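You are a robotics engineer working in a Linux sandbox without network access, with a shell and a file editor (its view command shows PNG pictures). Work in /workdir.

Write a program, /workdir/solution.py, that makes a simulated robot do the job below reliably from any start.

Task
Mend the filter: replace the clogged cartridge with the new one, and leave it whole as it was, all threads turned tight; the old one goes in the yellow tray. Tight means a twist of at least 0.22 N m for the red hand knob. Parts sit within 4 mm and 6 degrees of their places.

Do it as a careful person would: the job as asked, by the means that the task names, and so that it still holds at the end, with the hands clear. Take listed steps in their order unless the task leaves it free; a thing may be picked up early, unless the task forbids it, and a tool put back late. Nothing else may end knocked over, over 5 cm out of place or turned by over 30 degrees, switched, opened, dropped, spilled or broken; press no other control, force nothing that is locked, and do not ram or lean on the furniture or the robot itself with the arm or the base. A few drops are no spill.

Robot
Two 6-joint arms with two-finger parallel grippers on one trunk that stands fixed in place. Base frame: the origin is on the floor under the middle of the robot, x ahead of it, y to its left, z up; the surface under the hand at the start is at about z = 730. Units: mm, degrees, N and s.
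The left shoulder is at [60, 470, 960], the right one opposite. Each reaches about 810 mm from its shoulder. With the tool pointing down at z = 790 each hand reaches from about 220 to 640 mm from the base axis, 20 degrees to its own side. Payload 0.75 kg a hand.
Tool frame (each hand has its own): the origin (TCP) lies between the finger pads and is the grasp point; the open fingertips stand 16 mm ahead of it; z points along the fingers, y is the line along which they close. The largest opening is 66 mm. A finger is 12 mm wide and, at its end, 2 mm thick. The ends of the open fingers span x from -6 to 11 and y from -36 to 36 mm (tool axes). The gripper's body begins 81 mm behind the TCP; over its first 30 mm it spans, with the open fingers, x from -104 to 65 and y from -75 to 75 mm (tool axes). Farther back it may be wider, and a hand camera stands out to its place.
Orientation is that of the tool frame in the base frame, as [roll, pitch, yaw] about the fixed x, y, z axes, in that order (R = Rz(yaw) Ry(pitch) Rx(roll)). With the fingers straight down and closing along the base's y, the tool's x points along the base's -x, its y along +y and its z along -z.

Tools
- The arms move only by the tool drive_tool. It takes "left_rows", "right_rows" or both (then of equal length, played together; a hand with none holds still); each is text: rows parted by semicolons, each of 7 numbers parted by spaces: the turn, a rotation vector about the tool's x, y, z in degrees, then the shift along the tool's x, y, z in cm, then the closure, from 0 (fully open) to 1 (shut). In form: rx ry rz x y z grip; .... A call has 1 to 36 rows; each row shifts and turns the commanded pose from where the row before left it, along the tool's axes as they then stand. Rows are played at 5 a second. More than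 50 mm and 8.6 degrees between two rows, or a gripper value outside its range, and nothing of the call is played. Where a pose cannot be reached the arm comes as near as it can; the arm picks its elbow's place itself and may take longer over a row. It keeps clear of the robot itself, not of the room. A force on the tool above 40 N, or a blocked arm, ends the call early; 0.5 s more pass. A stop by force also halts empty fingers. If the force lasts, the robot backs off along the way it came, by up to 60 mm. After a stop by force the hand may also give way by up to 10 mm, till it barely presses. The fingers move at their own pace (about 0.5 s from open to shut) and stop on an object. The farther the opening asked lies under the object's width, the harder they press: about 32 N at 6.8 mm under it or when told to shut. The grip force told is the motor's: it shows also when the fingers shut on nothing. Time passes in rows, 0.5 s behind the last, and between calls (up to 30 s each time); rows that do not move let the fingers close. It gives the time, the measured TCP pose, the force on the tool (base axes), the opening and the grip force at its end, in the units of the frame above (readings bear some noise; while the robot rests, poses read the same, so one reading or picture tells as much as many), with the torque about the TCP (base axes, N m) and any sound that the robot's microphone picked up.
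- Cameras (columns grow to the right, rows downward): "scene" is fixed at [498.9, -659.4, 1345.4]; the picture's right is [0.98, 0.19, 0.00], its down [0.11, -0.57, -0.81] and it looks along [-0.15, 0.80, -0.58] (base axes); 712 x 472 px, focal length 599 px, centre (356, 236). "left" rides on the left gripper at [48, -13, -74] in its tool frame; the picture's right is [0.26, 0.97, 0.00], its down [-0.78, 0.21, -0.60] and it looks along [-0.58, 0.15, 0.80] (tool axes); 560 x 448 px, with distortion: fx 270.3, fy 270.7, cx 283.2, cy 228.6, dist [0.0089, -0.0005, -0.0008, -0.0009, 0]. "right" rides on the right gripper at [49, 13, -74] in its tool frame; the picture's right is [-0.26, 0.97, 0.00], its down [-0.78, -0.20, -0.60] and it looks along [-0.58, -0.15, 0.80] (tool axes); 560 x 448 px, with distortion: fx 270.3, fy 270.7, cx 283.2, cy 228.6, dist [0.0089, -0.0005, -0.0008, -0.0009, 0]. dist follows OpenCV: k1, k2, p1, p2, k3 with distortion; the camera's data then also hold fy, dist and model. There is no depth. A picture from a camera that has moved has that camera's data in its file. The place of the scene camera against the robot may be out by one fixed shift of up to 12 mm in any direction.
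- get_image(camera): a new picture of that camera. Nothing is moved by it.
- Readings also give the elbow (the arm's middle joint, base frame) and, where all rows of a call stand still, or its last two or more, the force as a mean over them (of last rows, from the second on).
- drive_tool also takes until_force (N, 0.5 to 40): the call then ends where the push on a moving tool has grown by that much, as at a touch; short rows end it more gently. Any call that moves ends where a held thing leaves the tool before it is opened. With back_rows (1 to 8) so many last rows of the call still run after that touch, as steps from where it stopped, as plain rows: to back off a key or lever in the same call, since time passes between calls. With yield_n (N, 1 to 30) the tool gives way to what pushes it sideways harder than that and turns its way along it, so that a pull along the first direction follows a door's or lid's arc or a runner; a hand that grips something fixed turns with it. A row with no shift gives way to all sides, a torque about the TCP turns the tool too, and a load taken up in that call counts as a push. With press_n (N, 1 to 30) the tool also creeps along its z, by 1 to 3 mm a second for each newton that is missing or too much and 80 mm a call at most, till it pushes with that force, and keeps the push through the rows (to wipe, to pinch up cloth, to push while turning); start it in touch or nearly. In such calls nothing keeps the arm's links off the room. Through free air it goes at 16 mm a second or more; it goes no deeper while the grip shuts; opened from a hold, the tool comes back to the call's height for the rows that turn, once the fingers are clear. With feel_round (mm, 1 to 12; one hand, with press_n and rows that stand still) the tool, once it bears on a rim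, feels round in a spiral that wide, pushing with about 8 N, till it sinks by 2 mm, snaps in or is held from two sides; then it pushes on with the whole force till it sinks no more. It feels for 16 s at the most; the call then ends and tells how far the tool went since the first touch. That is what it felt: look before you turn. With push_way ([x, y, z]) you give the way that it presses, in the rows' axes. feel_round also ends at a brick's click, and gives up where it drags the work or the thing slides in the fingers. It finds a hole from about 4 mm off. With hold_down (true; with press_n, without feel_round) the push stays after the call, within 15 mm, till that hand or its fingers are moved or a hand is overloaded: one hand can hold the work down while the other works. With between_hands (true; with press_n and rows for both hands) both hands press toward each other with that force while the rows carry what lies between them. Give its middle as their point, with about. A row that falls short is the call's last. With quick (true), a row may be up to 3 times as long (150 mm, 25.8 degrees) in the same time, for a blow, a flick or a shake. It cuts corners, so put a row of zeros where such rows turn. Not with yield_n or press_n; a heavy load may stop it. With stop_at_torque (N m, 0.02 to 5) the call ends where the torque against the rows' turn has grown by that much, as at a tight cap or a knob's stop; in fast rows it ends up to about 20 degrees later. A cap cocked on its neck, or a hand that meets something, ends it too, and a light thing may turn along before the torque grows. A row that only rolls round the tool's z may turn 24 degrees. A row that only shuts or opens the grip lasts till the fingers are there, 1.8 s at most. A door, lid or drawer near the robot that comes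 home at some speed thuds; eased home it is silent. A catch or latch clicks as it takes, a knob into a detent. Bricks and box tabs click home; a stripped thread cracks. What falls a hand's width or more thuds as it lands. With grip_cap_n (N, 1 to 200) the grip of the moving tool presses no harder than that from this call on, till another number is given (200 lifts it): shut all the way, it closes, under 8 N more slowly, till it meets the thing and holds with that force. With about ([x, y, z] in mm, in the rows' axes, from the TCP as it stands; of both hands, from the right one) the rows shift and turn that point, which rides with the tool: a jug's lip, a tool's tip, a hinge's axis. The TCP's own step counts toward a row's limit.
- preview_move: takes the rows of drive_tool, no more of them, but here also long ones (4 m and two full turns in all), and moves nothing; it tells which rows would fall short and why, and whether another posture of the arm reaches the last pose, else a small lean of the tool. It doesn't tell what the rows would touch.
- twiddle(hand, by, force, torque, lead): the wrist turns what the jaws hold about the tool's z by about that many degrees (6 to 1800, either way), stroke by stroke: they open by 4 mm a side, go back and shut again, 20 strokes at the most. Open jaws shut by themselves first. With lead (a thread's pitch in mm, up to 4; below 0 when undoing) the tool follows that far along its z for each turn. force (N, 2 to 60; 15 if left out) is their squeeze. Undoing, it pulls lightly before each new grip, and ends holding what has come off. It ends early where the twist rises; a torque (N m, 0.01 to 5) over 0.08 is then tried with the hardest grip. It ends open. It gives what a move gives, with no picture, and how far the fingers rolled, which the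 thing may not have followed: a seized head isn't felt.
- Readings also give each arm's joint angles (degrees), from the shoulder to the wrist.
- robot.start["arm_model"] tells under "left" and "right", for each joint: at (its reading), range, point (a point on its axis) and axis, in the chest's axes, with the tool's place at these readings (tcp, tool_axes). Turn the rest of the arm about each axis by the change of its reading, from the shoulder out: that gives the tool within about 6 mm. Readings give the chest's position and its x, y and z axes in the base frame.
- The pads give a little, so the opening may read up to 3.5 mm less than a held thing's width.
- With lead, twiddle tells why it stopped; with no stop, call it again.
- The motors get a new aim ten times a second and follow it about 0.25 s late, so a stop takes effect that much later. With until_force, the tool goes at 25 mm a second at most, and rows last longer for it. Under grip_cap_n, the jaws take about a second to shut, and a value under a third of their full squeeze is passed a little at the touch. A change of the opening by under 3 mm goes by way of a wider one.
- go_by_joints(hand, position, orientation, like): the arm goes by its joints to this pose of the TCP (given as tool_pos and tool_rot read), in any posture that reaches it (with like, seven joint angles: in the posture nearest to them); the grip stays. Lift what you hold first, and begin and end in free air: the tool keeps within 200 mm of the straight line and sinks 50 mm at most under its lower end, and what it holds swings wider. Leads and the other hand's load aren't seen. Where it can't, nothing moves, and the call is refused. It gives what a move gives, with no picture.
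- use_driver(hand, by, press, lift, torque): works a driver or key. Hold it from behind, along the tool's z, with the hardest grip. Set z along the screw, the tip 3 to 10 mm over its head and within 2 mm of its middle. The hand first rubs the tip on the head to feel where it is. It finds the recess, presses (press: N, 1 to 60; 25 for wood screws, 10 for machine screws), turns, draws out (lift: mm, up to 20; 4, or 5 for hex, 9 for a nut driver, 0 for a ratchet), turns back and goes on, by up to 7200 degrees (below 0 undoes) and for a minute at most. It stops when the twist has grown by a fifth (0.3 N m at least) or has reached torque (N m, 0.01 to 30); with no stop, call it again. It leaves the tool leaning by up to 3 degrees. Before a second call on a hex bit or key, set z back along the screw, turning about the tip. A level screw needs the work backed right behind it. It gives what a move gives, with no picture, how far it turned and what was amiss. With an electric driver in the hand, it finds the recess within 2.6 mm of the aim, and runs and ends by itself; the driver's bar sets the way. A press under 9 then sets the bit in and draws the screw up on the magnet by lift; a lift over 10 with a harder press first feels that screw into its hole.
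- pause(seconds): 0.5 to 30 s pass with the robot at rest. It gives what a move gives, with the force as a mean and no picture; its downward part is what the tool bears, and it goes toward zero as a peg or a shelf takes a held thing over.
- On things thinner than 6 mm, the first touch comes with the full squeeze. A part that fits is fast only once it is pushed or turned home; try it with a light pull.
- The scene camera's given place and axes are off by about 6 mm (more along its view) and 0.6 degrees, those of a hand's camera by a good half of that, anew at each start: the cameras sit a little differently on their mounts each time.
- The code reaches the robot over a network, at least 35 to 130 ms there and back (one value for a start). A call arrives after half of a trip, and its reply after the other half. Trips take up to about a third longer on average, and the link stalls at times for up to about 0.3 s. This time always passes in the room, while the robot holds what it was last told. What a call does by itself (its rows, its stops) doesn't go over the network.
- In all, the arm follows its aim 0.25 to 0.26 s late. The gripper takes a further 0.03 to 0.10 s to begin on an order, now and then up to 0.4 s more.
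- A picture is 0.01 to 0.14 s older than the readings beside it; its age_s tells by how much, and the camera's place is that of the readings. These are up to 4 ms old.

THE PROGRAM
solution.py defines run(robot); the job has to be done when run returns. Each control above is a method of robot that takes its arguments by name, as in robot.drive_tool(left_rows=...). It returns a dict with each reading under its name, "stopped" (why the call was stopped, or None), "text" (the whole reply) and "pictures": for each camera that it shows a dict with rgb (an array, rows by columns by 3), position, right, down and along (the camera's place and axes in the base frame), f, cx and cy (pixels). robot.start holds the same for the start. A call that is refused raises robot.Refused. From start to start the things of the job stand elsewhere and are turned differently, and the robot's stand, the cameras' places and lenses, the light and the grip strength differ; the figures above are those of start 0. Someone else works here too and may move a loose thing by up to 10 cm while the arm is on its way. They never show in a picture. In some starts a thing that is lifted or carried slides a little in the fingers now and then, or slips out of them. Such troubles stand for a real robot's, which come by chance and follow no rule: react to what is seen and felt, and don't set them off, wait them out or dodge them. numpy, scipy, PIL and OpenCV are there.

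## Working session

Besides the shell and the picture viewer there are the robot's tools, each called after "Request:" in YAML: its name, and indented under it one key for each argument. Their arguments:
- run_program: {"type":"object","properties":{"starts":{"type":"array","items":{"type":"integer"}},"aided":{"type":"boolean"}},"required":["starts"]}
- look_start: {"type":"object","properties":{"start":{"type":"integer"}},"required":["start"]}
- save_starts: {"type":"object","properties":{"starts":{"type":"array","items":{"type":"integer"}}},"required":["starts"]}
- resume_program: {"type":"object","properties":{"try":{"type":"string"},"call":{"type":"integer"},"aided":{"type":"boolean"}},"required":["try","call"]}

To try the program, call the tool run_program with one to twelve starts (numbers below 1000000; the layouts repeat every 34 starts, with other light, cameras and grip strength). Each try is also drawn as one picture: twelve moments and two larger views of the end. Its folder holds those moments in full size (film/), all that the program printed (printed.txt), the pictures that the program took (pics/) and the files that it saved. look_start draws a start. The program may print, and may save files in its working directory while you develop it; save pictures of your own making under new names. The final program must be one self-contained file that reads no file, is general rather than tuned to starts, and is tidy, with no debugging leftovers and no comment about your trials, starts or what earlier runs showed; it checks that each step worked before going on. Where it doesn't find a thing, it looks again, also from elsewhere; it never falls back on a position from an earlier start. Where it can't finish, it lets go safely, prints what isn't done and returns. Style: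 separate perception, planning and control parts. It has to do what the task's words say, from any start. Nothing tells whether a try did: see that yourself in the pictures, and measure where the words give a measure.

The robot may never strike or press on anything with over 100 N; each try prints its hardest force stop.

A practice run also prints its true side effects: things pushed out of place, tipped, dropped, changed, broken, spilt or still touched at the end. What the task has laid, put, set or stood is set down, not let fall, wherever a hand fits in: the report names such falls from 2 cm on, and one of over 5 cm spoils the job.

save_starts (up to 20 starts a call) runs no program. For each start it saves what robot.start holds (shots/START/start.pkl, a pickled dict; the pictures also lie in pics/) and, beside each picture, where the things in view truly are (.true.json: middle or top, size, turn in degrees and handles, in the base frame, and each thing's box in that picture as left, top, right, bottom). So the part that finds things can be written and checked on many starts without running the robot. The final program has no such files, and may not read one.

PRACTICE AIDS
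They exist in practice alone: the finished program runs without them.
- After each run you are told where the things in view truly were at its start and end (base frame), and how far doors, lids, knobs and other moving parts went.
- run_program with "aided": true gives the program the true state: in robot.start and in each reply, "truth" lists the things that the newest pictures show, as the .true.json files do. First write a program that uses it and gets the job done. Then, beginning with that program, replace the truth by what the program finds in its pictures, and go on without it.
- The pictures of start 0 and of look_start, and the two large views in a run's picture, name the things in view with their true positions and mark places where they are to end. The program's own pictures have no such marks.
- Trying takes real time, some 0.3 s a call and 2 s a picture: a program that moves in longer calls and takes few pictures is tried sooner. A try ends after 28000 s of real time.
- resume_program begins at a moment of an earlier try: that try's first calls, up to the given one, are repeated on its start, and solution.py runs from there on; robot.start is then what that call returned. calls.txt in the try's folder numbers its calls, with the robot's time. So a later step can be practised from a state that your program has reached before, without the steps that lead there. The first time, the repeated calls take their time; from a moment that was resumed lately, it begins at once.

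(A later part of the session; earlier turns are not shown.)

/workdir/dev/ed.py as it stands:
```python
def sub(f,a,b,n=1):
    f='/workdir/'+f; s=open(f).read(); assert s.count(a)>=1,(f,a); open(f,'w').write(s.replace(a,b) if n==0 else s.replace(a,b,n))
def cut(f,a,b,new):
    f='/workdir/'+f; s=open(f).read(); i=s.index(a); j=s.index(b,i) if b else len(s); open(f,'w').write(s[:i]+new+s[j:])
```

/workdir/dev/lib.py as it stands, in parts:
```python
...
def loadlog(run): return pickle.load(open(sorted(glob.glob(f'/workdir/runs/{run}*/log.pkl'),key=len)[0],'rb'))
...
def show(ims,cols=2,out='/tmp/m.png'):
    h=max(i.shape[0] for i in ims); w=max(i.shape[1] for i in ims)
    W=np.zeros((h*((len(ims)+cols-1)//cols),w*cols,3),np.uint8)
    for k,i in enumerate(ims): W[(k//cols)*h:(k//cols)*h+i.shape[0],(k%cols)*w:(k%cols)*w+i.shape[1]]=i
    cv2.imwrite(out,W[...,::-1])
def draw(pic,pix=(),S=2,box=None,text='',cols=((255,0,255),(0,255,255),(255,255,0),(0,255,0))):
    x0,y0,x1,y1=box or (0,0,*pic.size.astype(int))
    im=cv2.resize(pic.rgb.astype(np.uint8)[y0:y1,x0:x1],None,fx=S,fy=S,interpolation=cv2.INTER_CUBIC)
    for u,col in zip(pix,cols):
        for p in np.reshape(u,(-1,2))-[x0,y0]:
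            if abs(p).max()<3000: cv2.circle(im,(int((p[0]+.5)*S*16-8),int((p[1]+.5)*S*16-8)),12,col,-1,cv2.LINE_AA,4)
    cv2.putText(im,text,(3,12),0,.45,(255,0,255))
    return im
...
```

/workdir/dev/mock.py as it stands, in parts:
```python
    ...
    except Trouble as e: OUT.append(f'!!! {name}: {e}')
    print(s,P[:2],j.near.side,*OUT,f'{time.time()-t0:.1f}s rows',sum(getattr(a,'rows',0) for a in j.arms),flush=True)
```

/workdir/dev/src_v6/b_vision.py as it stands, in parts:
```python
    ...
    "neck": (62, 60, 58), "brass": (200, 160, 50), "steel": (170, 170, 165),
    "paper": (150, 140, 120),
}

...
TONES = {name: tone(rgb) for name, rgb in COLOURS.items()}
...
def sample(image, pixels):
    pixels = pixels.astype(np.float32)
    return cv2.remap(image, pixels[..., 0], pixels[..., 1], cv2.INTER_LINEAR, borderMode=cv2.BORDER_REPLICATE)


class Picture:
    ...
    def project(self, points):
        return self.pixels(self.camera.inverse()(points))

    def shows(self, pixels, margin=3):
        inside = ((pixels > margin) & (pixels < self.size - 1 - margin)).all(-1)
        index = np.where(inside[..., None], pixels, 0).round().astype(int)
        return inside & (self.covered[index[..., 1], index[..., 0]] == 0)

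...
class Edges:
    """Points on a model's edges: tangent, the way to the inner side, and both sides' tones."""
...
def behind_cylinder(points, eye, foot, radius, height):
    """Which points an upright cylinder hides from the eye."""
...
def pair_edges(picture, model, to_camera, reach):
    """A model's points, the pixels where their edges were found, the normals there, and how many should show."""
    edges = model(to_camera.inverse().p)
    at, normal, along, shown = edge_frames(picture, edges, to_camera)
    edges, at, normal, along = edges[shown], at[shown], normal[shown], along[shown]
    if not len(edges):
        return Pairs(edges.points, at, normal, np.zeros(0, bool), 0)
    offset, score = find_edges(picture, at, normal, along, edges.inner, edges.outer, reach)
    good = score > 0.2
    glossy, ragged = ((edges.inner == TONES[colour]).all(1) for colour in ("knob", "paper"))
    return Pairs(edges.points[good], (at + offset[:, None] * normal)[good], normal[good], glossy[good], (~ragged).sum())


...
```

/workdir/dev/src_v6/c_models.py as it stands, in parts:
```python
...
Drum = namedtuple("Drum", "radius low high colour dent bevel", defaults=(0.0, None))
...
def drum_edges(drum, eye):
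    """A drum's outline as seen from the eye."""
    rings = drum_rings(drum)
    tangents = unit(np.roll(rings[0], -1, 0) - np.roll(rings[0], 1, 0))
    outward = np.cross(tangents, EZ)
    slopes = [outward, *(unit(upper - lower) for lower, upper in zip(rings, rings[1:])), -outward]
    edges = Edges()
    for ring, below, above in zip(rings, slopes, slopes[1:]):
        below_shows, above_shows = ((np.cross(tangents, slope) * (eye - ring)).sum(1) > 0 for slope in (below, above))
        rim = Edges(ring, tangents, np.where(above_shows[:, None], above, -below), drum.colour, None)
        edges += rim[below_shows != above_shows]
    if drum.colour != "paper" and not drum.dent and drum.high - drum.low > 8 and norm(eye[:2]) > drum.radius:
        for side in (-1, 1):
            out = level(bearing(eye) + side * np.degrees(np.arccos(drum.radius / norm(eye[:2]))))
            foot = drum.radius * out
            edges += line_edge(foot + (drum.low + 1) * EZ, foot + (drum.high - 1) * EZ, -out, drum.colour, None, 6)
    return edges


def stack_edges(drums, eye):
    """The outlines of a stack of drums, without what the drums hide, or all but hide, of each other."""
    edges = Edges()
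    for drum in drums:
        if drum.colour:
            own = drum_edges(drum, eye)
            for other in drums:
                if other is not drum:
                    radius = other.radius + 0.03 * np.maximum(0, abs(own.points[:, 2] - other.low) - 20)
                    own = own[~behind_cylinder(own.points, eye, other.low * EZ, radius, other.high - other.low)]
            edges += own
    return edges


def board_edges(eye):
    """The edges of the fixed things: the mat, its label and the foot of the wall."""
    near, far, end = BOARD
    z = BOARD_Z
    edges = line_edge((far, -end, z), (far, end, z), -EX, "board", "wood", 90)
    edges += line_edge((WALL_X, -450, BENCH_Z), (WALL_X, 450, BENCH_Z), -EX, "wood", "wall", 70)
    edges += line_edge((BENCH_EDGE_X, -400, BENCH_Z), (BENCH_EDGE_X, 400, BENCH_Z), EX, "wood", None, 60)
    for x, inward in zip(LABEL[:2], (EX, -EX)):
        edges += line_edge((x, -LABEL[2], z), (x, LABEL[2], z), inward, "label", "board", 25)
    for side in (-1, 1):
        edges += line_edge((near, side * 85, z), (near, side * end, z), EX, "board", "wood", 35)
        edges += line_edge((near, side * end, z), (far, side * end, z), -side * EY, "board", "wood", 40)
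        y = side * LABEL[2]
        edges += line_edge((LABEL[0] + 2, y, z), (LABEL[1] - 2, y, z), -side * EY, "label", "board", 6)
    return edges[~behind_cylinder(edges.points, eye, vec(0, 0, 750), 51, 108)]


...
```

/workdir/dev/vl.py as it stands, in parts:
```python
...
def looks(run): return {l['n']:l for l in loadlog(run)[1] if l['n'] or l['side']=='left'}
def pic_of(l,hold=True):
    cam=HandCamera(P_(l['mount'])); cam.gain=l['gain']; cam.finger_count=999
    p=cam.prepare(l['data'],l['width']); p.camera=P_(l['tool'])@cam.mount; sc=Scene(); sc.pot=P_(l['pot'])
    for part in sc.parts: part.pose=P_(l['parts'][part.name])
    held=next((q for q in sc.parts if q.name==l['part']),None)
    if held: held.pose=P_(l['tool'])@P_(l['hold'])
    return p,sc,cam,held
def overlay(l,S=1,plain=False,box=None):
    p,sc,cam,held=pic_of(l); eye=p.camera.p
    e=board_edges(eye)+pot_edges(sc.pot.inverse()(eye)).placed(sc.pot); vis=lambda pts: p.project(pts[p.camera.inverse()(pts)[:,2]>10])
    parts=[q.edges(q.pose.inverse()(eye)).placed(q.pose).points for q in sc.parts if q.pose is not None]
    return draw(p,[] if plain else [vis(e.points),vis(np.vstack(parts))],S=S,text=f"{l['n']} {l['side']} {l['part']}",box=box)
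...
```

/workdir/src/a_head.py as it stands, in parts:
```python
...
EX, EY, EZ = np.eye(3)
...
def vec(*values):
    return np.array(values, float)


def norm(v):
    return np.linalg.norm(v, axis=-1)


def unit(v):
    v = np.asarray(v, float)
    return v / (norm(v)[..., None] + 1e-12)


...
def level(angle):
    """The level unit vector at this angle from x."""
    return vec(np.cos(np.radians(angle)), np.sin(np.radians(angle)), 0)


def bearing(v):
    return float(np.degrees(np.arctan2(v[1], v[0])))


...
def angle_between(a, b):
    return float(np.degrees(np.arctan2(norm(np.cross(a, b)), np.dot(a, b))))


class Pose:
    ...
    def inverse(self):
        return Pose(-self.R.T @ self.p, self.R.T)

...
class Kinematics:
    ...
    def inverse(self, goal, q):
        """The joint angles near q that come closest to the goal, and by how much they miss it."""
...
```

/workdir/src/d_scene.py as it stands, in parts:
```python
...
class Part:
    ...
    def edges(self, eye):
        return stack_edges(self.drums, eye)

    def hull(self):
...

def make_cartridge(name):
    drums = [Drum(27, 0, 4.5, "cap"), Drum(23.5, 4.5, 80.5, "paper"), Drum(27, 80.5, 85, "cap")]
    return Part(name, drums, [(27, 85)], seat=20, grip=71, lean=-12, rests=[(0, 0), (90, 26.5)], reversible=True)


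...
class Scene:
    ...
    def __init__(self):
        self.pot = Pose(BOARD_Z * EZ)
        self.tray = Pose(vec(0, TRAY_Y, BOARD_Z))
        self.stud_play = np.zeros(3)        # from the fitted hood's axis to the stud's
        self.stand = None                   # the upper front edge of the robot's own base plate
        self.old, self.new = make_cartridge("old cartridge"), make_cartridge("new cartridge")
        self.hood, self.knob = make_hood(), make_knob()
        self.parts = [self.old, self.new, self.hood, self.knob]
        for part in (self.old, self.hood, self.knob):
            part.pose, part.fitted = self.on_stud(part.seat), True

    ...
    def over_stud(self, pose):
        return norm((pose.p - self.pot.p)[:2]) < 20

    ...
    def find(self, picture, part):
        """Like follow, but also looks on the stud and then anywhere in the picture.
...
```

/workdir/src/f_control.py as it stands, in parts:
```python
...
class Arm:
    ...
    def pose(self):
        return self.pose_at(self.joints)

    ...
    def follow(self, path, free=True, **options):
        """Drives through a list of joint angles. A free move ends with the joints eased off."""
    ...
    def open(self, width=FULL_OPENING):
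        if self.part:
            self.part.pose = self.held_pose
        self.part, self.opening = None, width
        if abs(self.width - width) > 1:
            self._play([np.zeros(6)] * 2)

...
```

```bash
cd /workdir; cat > /tmp/v.py <<'E'
import sys; __name__='x'
exec(open('/workdir/dev/vl.py').read())
C={}; ims=[]
for a in sys.argv[3:]:
    r,n,*pl=a.split(':'); C[r]=C.get(r) or looks(r); l=C[r][int(n)]; ims.append(overlay(l,float(sys.argv[2]),bool(pl)))
show(ims,int(sys.argv[1]))
E
cp /tmp/v.py dev/v.py; sed -i 's/im=cv2.resize(pic.rgb.astype(np.uint8)/im=cv2.resize(np.clip(pic.rgb,0,255).astype(np.uint8)/' dev/lib.py
awk '$1>=60 && $1<=104' runs/019_start40/trace.txt | grep -v "park\|checkpoint\|look" | cut -c1-150 | head -50; awk '$1>=108 && $1<=114' runs/019_start37/trace.txt | cut -c1-200
```

```text
60 r t117.9 r8 p[  0.3   1.3 870. ] q[ 51.9  37.9  70.3  -6.6  60.1 156. ] F[1.4 2.4 0.6] Tz-0.02 w65.9 tilt[10.   5.9]  
61   follow hood True [ -0.4   0.3 834.2] tilt0 T(0 0 834 y-90 t0)
62 r t119.3 r3 p[  0.6   0.8 870. ] q[ 51.9  37.8  70.4  -6.8  60.  156. ] F[2.3 2.9 0.9] Tz-0.00 w38.5 tilt[10.1  5.9]  
62 == lift_off right
63 r t122.3 r12 p[  0.7   1.9 968.3] q[ 52.   34.2  57.7  -6.4  76.6 157.3] F[-0.1 -0.3 -3.9] Tz0.01 w38.5 held[ -0.5   1.  893.9][0.1 0.3]  
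63 == stand_aside right  
63 == put right [ -10. -150.  742.]
63 == hover right [ -10. -150.  742.]
63 DROP hood
64 r t127.9 r16 p[  -8.9 -148.   850.9] q[ 40.5  20.2 105.3  -7.5  42.3 155.3] F[-0.3 -1.1  0.3] Tz0.00 w27.8 tilt[11.2  4.4]  
64 !!! take off the hood: the hood slipped out of the fingers
64 == recover
64 == come_clear
65 r t128.7 r1 p[  -9.2 -147.5  851.3] q[ 40.4  20.1 105.3  -7.   42.3 155.7] F[ 0.  -0.4 -1.3] Tz-0.03 w27.8 tilt[11.   4.6]  
66 r t129.8 r2 p[  -9.  -147.3  851.5] q[ 40.4  20.1 105.3  -7.1  42.3 155.6] F[ 3.3  2.1 -0.3] Tz-0.01 w65.5 tilt[11.1  4.7]  
67 r t131.8 r7 p[  -8.5 -146.1  893.3] q[ 40.5  15.8 102.8  -6.4  48.4 156.6] F[ 0.6  0.4 -0.6] Tz0.02 w65.5 tilt[11.5  5.2]  
68   find_pot True [ -0.6   0.3 742. ] y0.1 T(0 0 813 y-90 t0)
68   follow hood False False T(3 -1 847 y-89 t7)
68   find hood False [  -9.9 -148.2  815.1] tilt0 y-10 T(3 -1 847 y-89 t7)
68 == search hood
69 r t134.4 r8 p[ -14.1 -168.2  973.2] q[ 43.4   5.3 102.5 -18.1  57.  129.1] F[3.3 3.8 2.3] Tz0.01 w65.5 tilt[19.9  0.2]  
70   follow hood False False T(3 -1 847 y-89 t7)
70   find hood False [  -9.9 -148.2  815.1] tilt0 y-10 T(3 -1 847 y-89 t7)
71 r t136.9 r8 p[ -85.1 -241.4  971.8] q[ 42.  -12.9 123.4 -18.1  54.3 130.1] F[-0.1 -1.1 -0.6] Tz0.02 w65.5 tilt[19.8  0.2]  
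72   follow hood False False T(3 -1 847 y-89 t7)
72   find hood False [  -9.9 -148.2  815.1] tilt0 y-10 T(3 -1 847 y-89 t7)
73 r t139.8 r10 p[-73.4 -81.5 969.8] q[ 54.1   7.2 100.4 -11.5  54.1 151.3] F[-1.8 -3.4 -3. ] Tz-0.02 w65.5 tilt[16.9  9.5]  
74   follow hood False False T(3 -1 847 y-89 t7)
74   find hood False [  -9.9 -148.2  815.1] tilt0 y-10 T(3 -1 847 y-89 t7)
75 r t143.5 r14 p[-121.5 -369.  1032.2] q[ 12.4 -21.9 117.1  -1.   83.7 151.6] F[0.3 1.1 1.1] Tz0.03 w65.5 tilt[0.2 0.8]  
76 l t148.3 r21 p[-103.8  -34.1  916.3] q[65.7 42.4 54.3 -2.  63.9  6.7] F[ 1.  -5.5  1.4] Tz0.02 w65.9 tilt[  9.8 -16.6]  
77   follow hood False False T(3 -1 847 y-89 t7)
77   find hood False [  -9.9 -148.2  815.1] tilt0 y-10 T(3 -1 847 y-89 t7)
78 l t150.9 r8 p[-170.2 -104.4  915.4] q[74.5 58.6 24.2 -4.7 78.2 15.2] F[ 2.1 -5.5  0.3] Tz0.04 w65.9 tilt[ 10.  -16.4]  
79   follow hood False False T(3 -1 847 y-89 t7)
79   find hood False [  -9.9 -148.2  815.1] tilt0 y-10 T(3 -1 847 y-89 t7)
80 l t153.8 r10 p[-174.5   60.7  918.2] q[69.1 18.6 94.7 -3.8 46.8 12.3] F[ 1.7 -5.2  0.1] Tz0.04 w65.9 tilt[  9.9 -17.1]  
81   follow hood False False T(3 -1 847 y-89 t7)
81   find hood False [  -9.9 -148.2  815.1] tilt0 y-10 T(3 -1 847 y-89 t7)
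82 l t158.7 r18 p[-123.5  468.8 1030. ] q[ 10.4 -22.3 117.6   1.8  84.1  11.1] F[ 1.3 -1.   0. ] Tz-0.03 w65.9 tilt[ 0.5 -1.3]  
83 r t161.8 r13 p[ 106.9 -239.5  968.3] q[ 25.   17.6  85.8 -10.8  58.4 151.3] F[-3.4 -2.3 -2.3] Tz0.00 w65.5 tilt[19.   0.1]  
84   follow hood False False T(3 -1 847 y-89 t7)
84   find hood False [  -9.9 -148.2  815.1] tilt0 y-10 T(3 -1 847 y-89 t7)
85 r t167.4 r22 p[  19.8 -174.8  916.5] q[ 29.5  13.  103.4  11.4  46.9  38.1] F[ 0.9 -0.2 -0.8] Tz-0.02 w65.5 tilt[ 9.5 16.6]  
86   follow hood False False T(3 -1 847 y-89 t7)
86   find hood False [  -9.9 -148.2  815.1] tilt0 y-10 T(3 -1 847 y-89 t7)
87 r t171.9 r17 p[-215.6 -431.6  920.3] q[-28.4 -50.8 158.   17.8  62.1  66.2] F[-1.3  2.4  1.4] Tz0.02 w65.5 tilt[17.9 10. ]  
88   follow hood False False T(3 -1 847 y-89 t7)
88   find hood False [  -9.9 -148.2  815.1] tilt0 y-10 T(3 -1 847 y-89 t7)
89 r t176.6 r19 p[-97.3 -44.5 917.7] q[ 51.2  14.3 100.6  12.7  50.8  46.1] F[-0.2 -0.8 -0.4] Tz0.01 w65.5 tilt[ 0.7 18.7]  
108 r t196.9 r8 p[ -67.4 -147.6  839.1] q[ 55.3  29.8  91.3 -12.   56.  107.6] F[ 2.8  3.9 -1. ] Tz0.01 w52.8 held[ -67.8 -147.7  769.4][-0.   0.2]  
108 == put right [-90. -50. 742.]
108 == hover right [-90. -50. 742.]
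109 r t199.4 r8 p[-78.2 -47.9 848.5] q[ 62.1  42.6  66.  -11.1  67.5 113.1] F[-2.9 -3.5 -0.9] Tz-0.03 w52.8 held[-77.5 -48.3 778.7][-0.9  0.3]  
110   look r 1 b10/16 pl28/32 dq[ 1.4 -0.   0.1 -2.1 -1.5 -2. ] err[ 0.5  0.1 -0.5  2.6 -5.9 -1.6] pot[-0.1  0.6] y-0.0 T(0 0 813 y-90 t0) hold[-0.3 -0.2 -0.1] lean12.5,-0.1 mid[-78.  -48.4 821.1] T(-
110 == set_down right [-90. -50. 742.]
111 r t201.9 r9 p[-93.6 -50.1 814. ] q[ 63.5  43.7  71.1 -11.7  61.7 110.4] F[-4.  -0.3 15.3] Tz0.02 w52.2 held[-93.2 -49.2 744.5][-0.6 -0.5]  
112 r t203.7 r2 p[-93.5 -49.6 814.1] q[ 63.5  43.6  71.1 -11.7  61.4 110.4] F[2.4 4.3 1.2] Tz-0.02 w66.0 tilt[13.1  0.6]  
113 r t205.9 r8 p[-85.4 -49.5 857.3] q[ 63.   41.   67.3 -11.6  67.8 112.1] F[ 3.7  7.7 -0.7] Tz0.02 w66.0 tilt[13.6  0.2]  
114   look r 1 b30/67 pl33/41 dq[ 1.3 -0.   0.1 -2.1 -1.5 -2. ] err[ 0.4  0.2 -0.5  2.6 -5.6 -1.8] pot[-0.1  0.5] y-0.0 T(0 0 813 y-90 t0) 
114   follow new cartridge True [-90.4 -49.3 788.2] tilt14 T(-90 -50 790 y-91 t13)
114 == pick left new cartridge 
114 == park right
```

```bash
cd /workdir; python3 dev/v.py 3 0.8 019_start37:110 019_start37:114 019_start37:117 019_start40:74:p 019_start40:89:p 019_start36:445:p; grep -E "look" runs/019_start36/trace.txt | awk '$1>440 && $1<475' | cut -c1-20 | tr '\n' ' '
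```

```text
441   look l 1 b233/ 443   look l 1 b163/ 445   look l 1 b207/ 447   look l 1 b157/ 450   look r 1 b139/ 452   look r 1 b134/ 454   look r 1 b177/ 457   look l 1 b206/ 459   look l 1 b71/1 461   look l 1 b140/ 463   look l 1 b151/ 465   look l 1 b62/8 467   look l 1 b120/ 469   look l 1 b43/6 472   look r 1 b138/ 474   look r 1 b161/ Traceback (most recent call last):
  File "/workdir/dev/v.py", line 5, in <module>
    r,n,*pl=a.split(':'); C[r]=C.get(r) or looks(r); l=C[r][int(n)]; ims.append(overlay(l,float(sys.argv[2]),bool(pl)))
                                                       ~~~~^^^^^^^^
KeyError: 89
```

View /tmp/m.png

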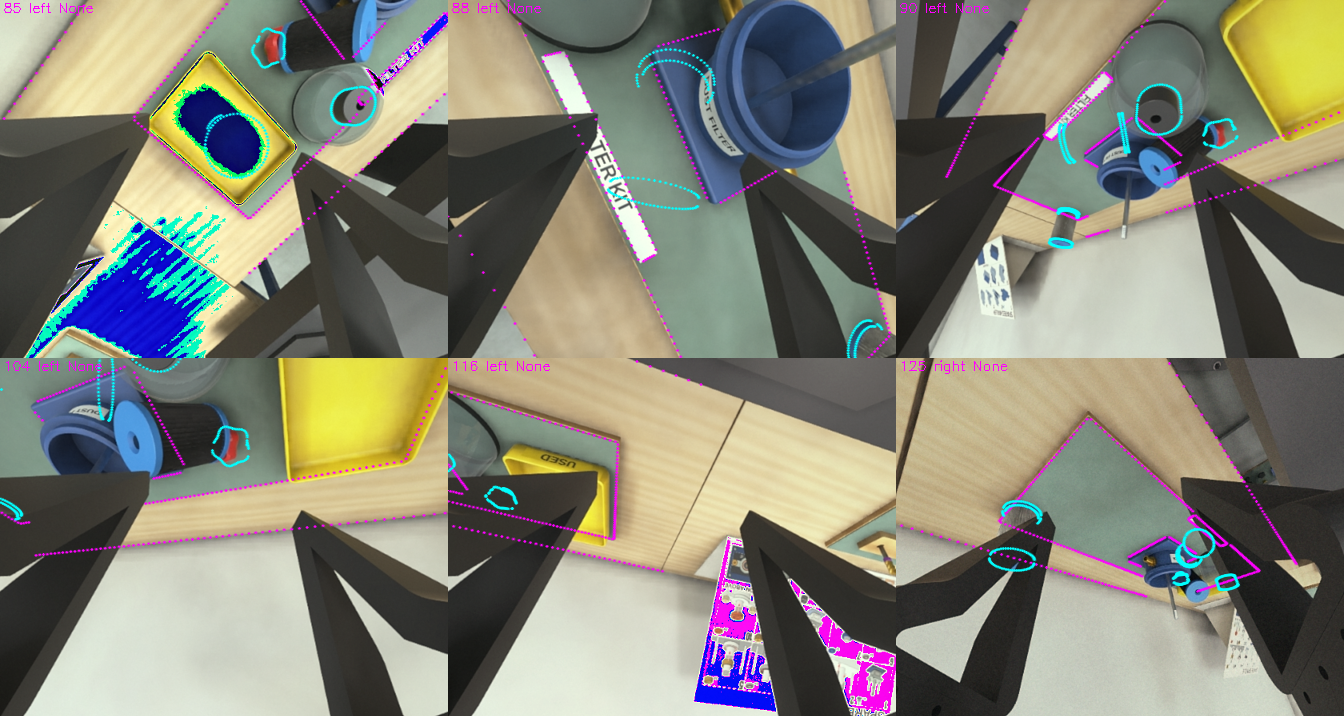

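```bash
cd /workdir; python3 dev/v.py 3 0.8 019_start37:110 019_start37:114 019_start37:117 019_start40:74:p 019_start40:90:p 019_start36:457:p
```

```text
(no output)
```

View /tmp/m.png

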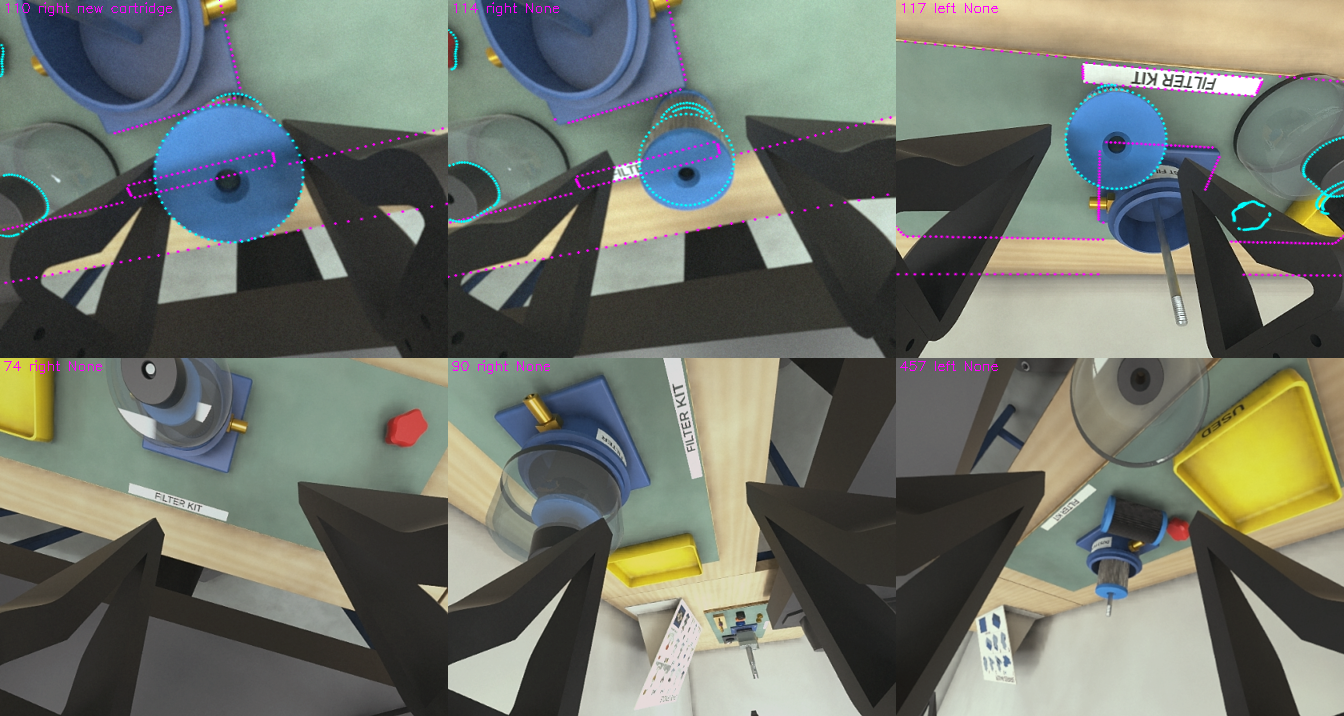

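```bash
cd /workdir; nproc; free -g | head -2; cp -r src dev/src_v7; cat > dev/paper.py <<'E'
__name__='x'
exec(open('/workdir/dev/vl.py').read())
# tones of the paper of both cartridges, and of the other faces, where the logged pose agrees with the truth
TRUE = {"old cartridge": "clogged cartridge", "new cartridge": "new cartridge", "hood": "filter hood", "knob": "red hand knob"}
acc={}
for run in sorted(glob.glob('/workdir/runs/01[56]_*'))[::2]:
    for l in loadlog(run.split('/')[-1])[1][::3]:
        p,sc,cam,held=pic_of(l)
        for part in sc.parts:
            t=l['truth'].get(TRUE[part.name])
            if part.pose is None or t is None or part is held or norm(part.middle-(vec(*t['centre'])-l['P']))>4 or (part.fitted and part.reversible): continue
            eye=part.pose.inverse()(p.camera.p)
            for d in part.drums:
                pts=np.array([d.radius*.95*level(bearing(eye)+a)+EZ*(d.low+(d.high-d.low)*s) for a in (-45,-20,0,20,45) for s in (.3,.5,.7)]) if d.colour in('paper',) else np.array([d.radius*.6*level(a)+EZ*d.high for a in range(0,360,40)])
                if d.colour=='paper':
                    if norm(eye[:2])<abs(eye[2]-42)*.7: continue
                elif d is not part.head or eye[2]<d.high+30: continue
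                at=p.project(part.pose(pts)); ok=p.shows(at)&(p.camera.inverse()(part.pose(pts))[:,2]>20)
                if ok.sum()>5: acc.setdefault((part.name,d.colour),[]).append(np.c_[sample(p.tones,at[ok][None])[0],sample(p.rgb,at[ok][None])[0]])
for k,v in acc.items():
    v=np.vstack(v); print(k,len(v),'\n',np.percentile(v,[5,25,50,75,95],axis=0),TONES[k[1]])
E
python3 dev/paper.py
```

```text
2
               total        used        free      shared  buff/cache   available
Mem:               3           0           3           0           0           3
('new cartridge', 'paper') 423 
 [[  1.37  -0.04  -0.15  39.29  39.    34.33]
 [  1.48  -0.01  -0.12  60.15  58.84  52.31]
 [  1.53   0.01  -0.1   74.7   69.78  62.69]
 [  1.62   0.03  -0.08 121.48  92.23  81.62]
 [  1.82   0.65  -0.03 175.33 172.01 156.78]] [ 1.75  0.06 -0.14]
('hood', 'neck') 870 
 [[  1.4   -0.03  -0.14  59.49  43.92  39.05]
 [  1.45   0.04  -0.1   96.26  52.03  46.45]
 [  1.48   0.65  -0.07 144.88  58.9   53.55]
 [  1.54   0.65  -0.04 167.63  72.37  67.62]
 [  1.63   0.65  -0.01 194.41  95.92  93.83]] [ 1.49  0.03 -0.03]
('knob', 'knob') 1104 
 [[  1.41   0.57  -0.11 132.73  45.74  40.97]
 [  1.47   0.65  -0.08 160.98  55.72  51.31]
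 [  1.53   0.65  -0.06 177.85  69.62  65.3 ]
 [  1.6    0.65  -0.04 202.75  86.87  82.6 ]
 [  1.67   0.65  -0.03 228.98 109.58 107.95]] [ 1.55  0.65 -0.06]
('new cartridge', 'cap') 708 
 [[  1.43  -0.51  -0.12  51.61  49.3   44.79]
 [  1.49  -0.44  -0.05  64.03  60.23  56.46]
 [  1.55  -0.02  -0.01  83.41  73.51  70.42]
 [  1.71   0.16   0.26 120.35 121.13 173.61]
 [  1.85   0.65   0.37 185.45 185.19 245.7 ]] [ 1.73 -0.62  0.38]
```

```bash
cd /workdir; python3 - <<'E'
s=open('dev/paper.py').read()
s=s.replace("or (part.fitted and part.reversible): continue","or sc.over_stud(part.pose): continue\n            part.fitted=False\n            if not sc.follow(p,part): continue")
s=s.replace("[::2]:",":").replace("[1][::3]","[1][::2]").replace("01[56]_*","01[569]_*")
open('dev/paper.py','w').write(s)
E
time python3 dev/paper.py
```

```text
('new cartridge', 'paper') 1672 
 [[  1.43  -0.02  -0.14  48.56  49.1   43.5 ]
 [  1.5    0.    -0.11  64.19  63.95  55.93]
 [  1.56   0.02  -0.09  77.8   75.81  68.14]
 [  1.62   0.03  -0.08  94.37  91.94  83.54]
 [  1.71   0.05  -0.07 125.99 122.24 112.27]] [ 1.75  0.06 -0.14]
('knob', 'knob') 1768 
 [[  1.49   0.5   -0.1  175.96  61.4   57.14]
 [  1.54   0.65  -0.08 196.8   70.47  65.4 ]
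 [  1.58   0.65  -0.06 206.62  80.31  74.34]
 [  1.62   0.65  -0.04 222.2   93.12  88.08]
 [  1.71   0.65  -0.03 243.35 123.34 119.49]] [ 1.55  0.65 -0.06]
('hood', 'neck') 1090 
 [[  1.51  -0.04  -0.05  64.12  65.44  62.94]
 [  1.56  -0.02  -0.04  75.31  75.9   73.29]
 [  1.58  -0.01  -0.03  81.16  81.4   79.11]
 [  1.61   0.    -0.02  87.83  89.7   86.76]
 [  1.67   0.02  -0.01 105.4  107.86 104.11]] [ 1.49  0.03 -0.03]
('old cartridge', 'cap') 874 
 [[  1.68  -0.62   0.23  64.92 111.46 158.51]
 [  1.75  -0.57   0.29  77.77 137.43 197.12]
 [  1.78  -0.52   0.34  85.3  153.62 217.79]
 [  1.81  -0.49   0.36  92.05 167.69 231.68]
 [  1.85  -0.44   0.38 102.37 187.47 254.91]] [ 1.73 -0.62  0.38]
('new cartridge', 'cap') 1238 
 [[  1.63  -0.56   0.22  54.21  94.02 137.97]
 [  1.71  -0.52   0.29  71.34 123.5  182.67]
 [  1.75  -0.49   0.35  80.04 139.32 200.27]
 [  1.81  -0.45   0.37 100.02 167.45 222.31]
 [  1.85  -0.39   0.38 113.47 187.65 251.39]] [ 1.73 -0.62  0.38]
('old cartridge', 'paper') 1121 
 [[ 1.22 -0.06 -0.1  21.73 22.17 20.27]
 [ 1.28 -0.03 -0.07 27.82 28.14 26.16]
 [ 1.31 -0.   -0.05 32.31 32.45 30.21]
 [ 1.34  0.02 -0.04 36.17 36.21 33.75]
 [ 1.38  0.04 -0.02 41.66 42.12 38.32]] [ 1.75  0.06 -0.14]
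real	0m46.064s
user	0m44.374s
sys	0m1.646s
```

```bash
cd /workdir; python3 - <<'E'
exec(open('/workdir/dev/ed.py').read())
sub('src/b_vision.py','''    "paper": (150, 140, 120),
}''','''    "paper": (80, 77, 68), "dirt": (33, 33, 30),
}
GLOSSY, PLEATED = ("knob",), ("paper", "dirt")''')
sub('src/b_vision.py','''    glossy, ragged = ((edges.inner == TONES[colour]).all(1) for colour in ("knob", "paper"))
''','''    glossy, ragged = (np.any([(edges.inner == TONES[name]).all(1) for name in names], 0) for names in (GLOSSY, PLEATED))
''')
sub('src/c_models.py','''drum.colour != "paper" and''','''drum.colour not in PLEATED and''')
cut('src/c_models.py','def stack_edges','def board_edges','''def drum_faces(drum, eye):
    """Points inside a drum's outline as seen from the eye, with their colour as the inner side's."""
    radius = drum.radius - drum.dent
    ring = np.array([level(angle) for angle in range(0, 360, 20)])
    faces = [(0.7 * radius * ring + drum.low * EZ, -EZ), (0.7 * radius * ring + drum.high * EZ, EZ)]
    faces += [(radius * ring + z * EZ, ring) for z in np.arange(drum.low + 5, drum.high - 4, 8)]
    points = [points[(unit(eye - points) * normal).sum(1) > 0.35] for points, normal in faces]
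    return Edges(np.vstack(points), inner=drum.colour)


def stack_points(drums, eye, features):
    """The edges or faces of a stack of drums, without what the drums hide, or all but hide, of each other."""
    shown = Edges()
    for drum in drums:
        own = features(drum, eye)
        for other in drums:
            if other is not drum:
                radius = other.radius + 0.03 * np.maximum(0, abs(own.points[:, 2] - other.low) - 20)
                own = own[~behind_cylinder(own.points, eye, other.low * EZ, radius, other.high - other.low)]
        shown += own
    return shown


''')
sub('src/d_scene.py','''        return stack_edges(self.drums, eye)
''','''        return stack_points(self.drums, eye, drum_edges)

    def faces(self, eye):
        return stack_points(self.drums, eye, drum_faces)
''')
sub('src/d_scene.py','''def make_cartridge(name):
    drums = [Drum(27, 0, 4.5, "cap"), Drum(23.5, 4.5, 80.5, "paper"),''','''def make_cartridge(name, colour):
    drums = [Drum(27, 0, 4.5, "cap"), Drum(23.5, 4.5, 80.5, colour),''')
sub('src/d_scene.py','make_cartridge("old cartridge"), make_cartridge("new cartridge")','make_cartridge("old cartridge", "dirt"), make_cartridge("new cartridge", "paper")')
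E
cat > dev/fev.py <<'E'
"""offline check of the blind finder: fev.py shard nshards"""
import sys; A=sys.argv[1:]; __name__='x'
exec(open('/workdir/dev/vl.py').read())
import time
TRUE = {"old cartridge": "clogged cartridge", "new cartridge": "new cartridge", "hood": "filter hood", "knob": "red hand knob"}
def cases():
    out=[]
    for run,name,lo,hi,step in [('019_start36','old cartridge',83,390,7),('019_start36','hood',441,533,3),('019_start37','new cartridge',114,140,2),('019_start37','knob',209,250,2),('019_start39','knob',52,80,2),('019_start39','new cartridge',126,168,2),('019_start40','hood',66,146,2),('016_start17','new cartridge',105,130,2),('016_start23','knob',56,75,2),('016_start23','new cartridge',113,130,2)]+EXTRA:
        L=[l for l in loadlog(run)[1] if lo<=l['n']<=hi and l['located'] and l['part']!=name]
        out+=[(run,name,l) for l in L[::step]]
    return out
EXTRA=[]
def prep(name,l):
    p,sc,cam,held=pic_of(l); part=next(q for q in sc.parts if q.name==name)
    for q in sc.parts: q.fitted=q.pose is not None and sc.over_stud(q.pose)
    part.pose=None; part.fitted=False; t=l['truth'][TRUE[name]]; c=vec(*t['centre'])-l['P']
    at=p.project(c[None]); vis=bool(p.shows(at,25)[0] and p.camera.inverse()(c)[2]>30)
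    return p,sc,part,t,c,vis
if A and A[0].isdigit():
  for run,name,l in cases()[int(A[0])::int(A[1])]:
    p,sc,part,t,c,vis=prep(name,l); t0=time.time(); r=sc.find(p,part)
    verdict=('ok  ' if norm(part.middle-c)<12 else 'FALSE') if r else ('miss' if vis else '-')
    print(f"{verdict:5} {run[1:3]}_{run[9:]} {l['n']} {name[:4]} d{norm(c-p.camera.p):.0f} t{t['tilt']}",f"e{norm(part.middle-c):.1f} t{angle_between(part.pose.axis,EZ):.0f} {getattr(sc,'why','')}" if r else getattr(sc,'why',''),f"{time.time()-t0:.1f}s",flush=True)
E
cat > dev/fev.sh <<'E'
cd /workdir; export OMP_NUM_THREADS=1 OPENBLAS_NUM_THREADS=1; python3 dev/fev.py 0 2 >/tmp/f0 2>&1 & python3 dev/fev.py 1 2 >/tmp/f1 2>&1; wait; cat /tmp/f0 /tmp/f1 | sort -k2,2 -k3,3n > /tmp/f; awk '{print $2,$4,$1}' /tmp/f | sort | uniq -c | awk '{k=$2" "$3; a[k]=a[k]" "$4":"$1} END{for(k in a) print k,a[k]}' | sort
E
time bash dev/fev.sh
```

```text
16_17 new  ok:1
16_23 knob  -:1 miss:1 ok:1
16_23 new  ok:2
19_36 hood  -:13 FALSE:1 miss:1
19_36 old  -:10 FALSE:1 miss:10
19_37 knob  miss:2 ok:4
19_37 new  miss:2 ok:5
19_39 knob  -:3 ok:2
19_39 new  -:9 miss:1
19_40 hood  -:8 FALSE:1 miss:9
real	0m10.931s
user	0m18.344s
sys	0m1.387s
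```

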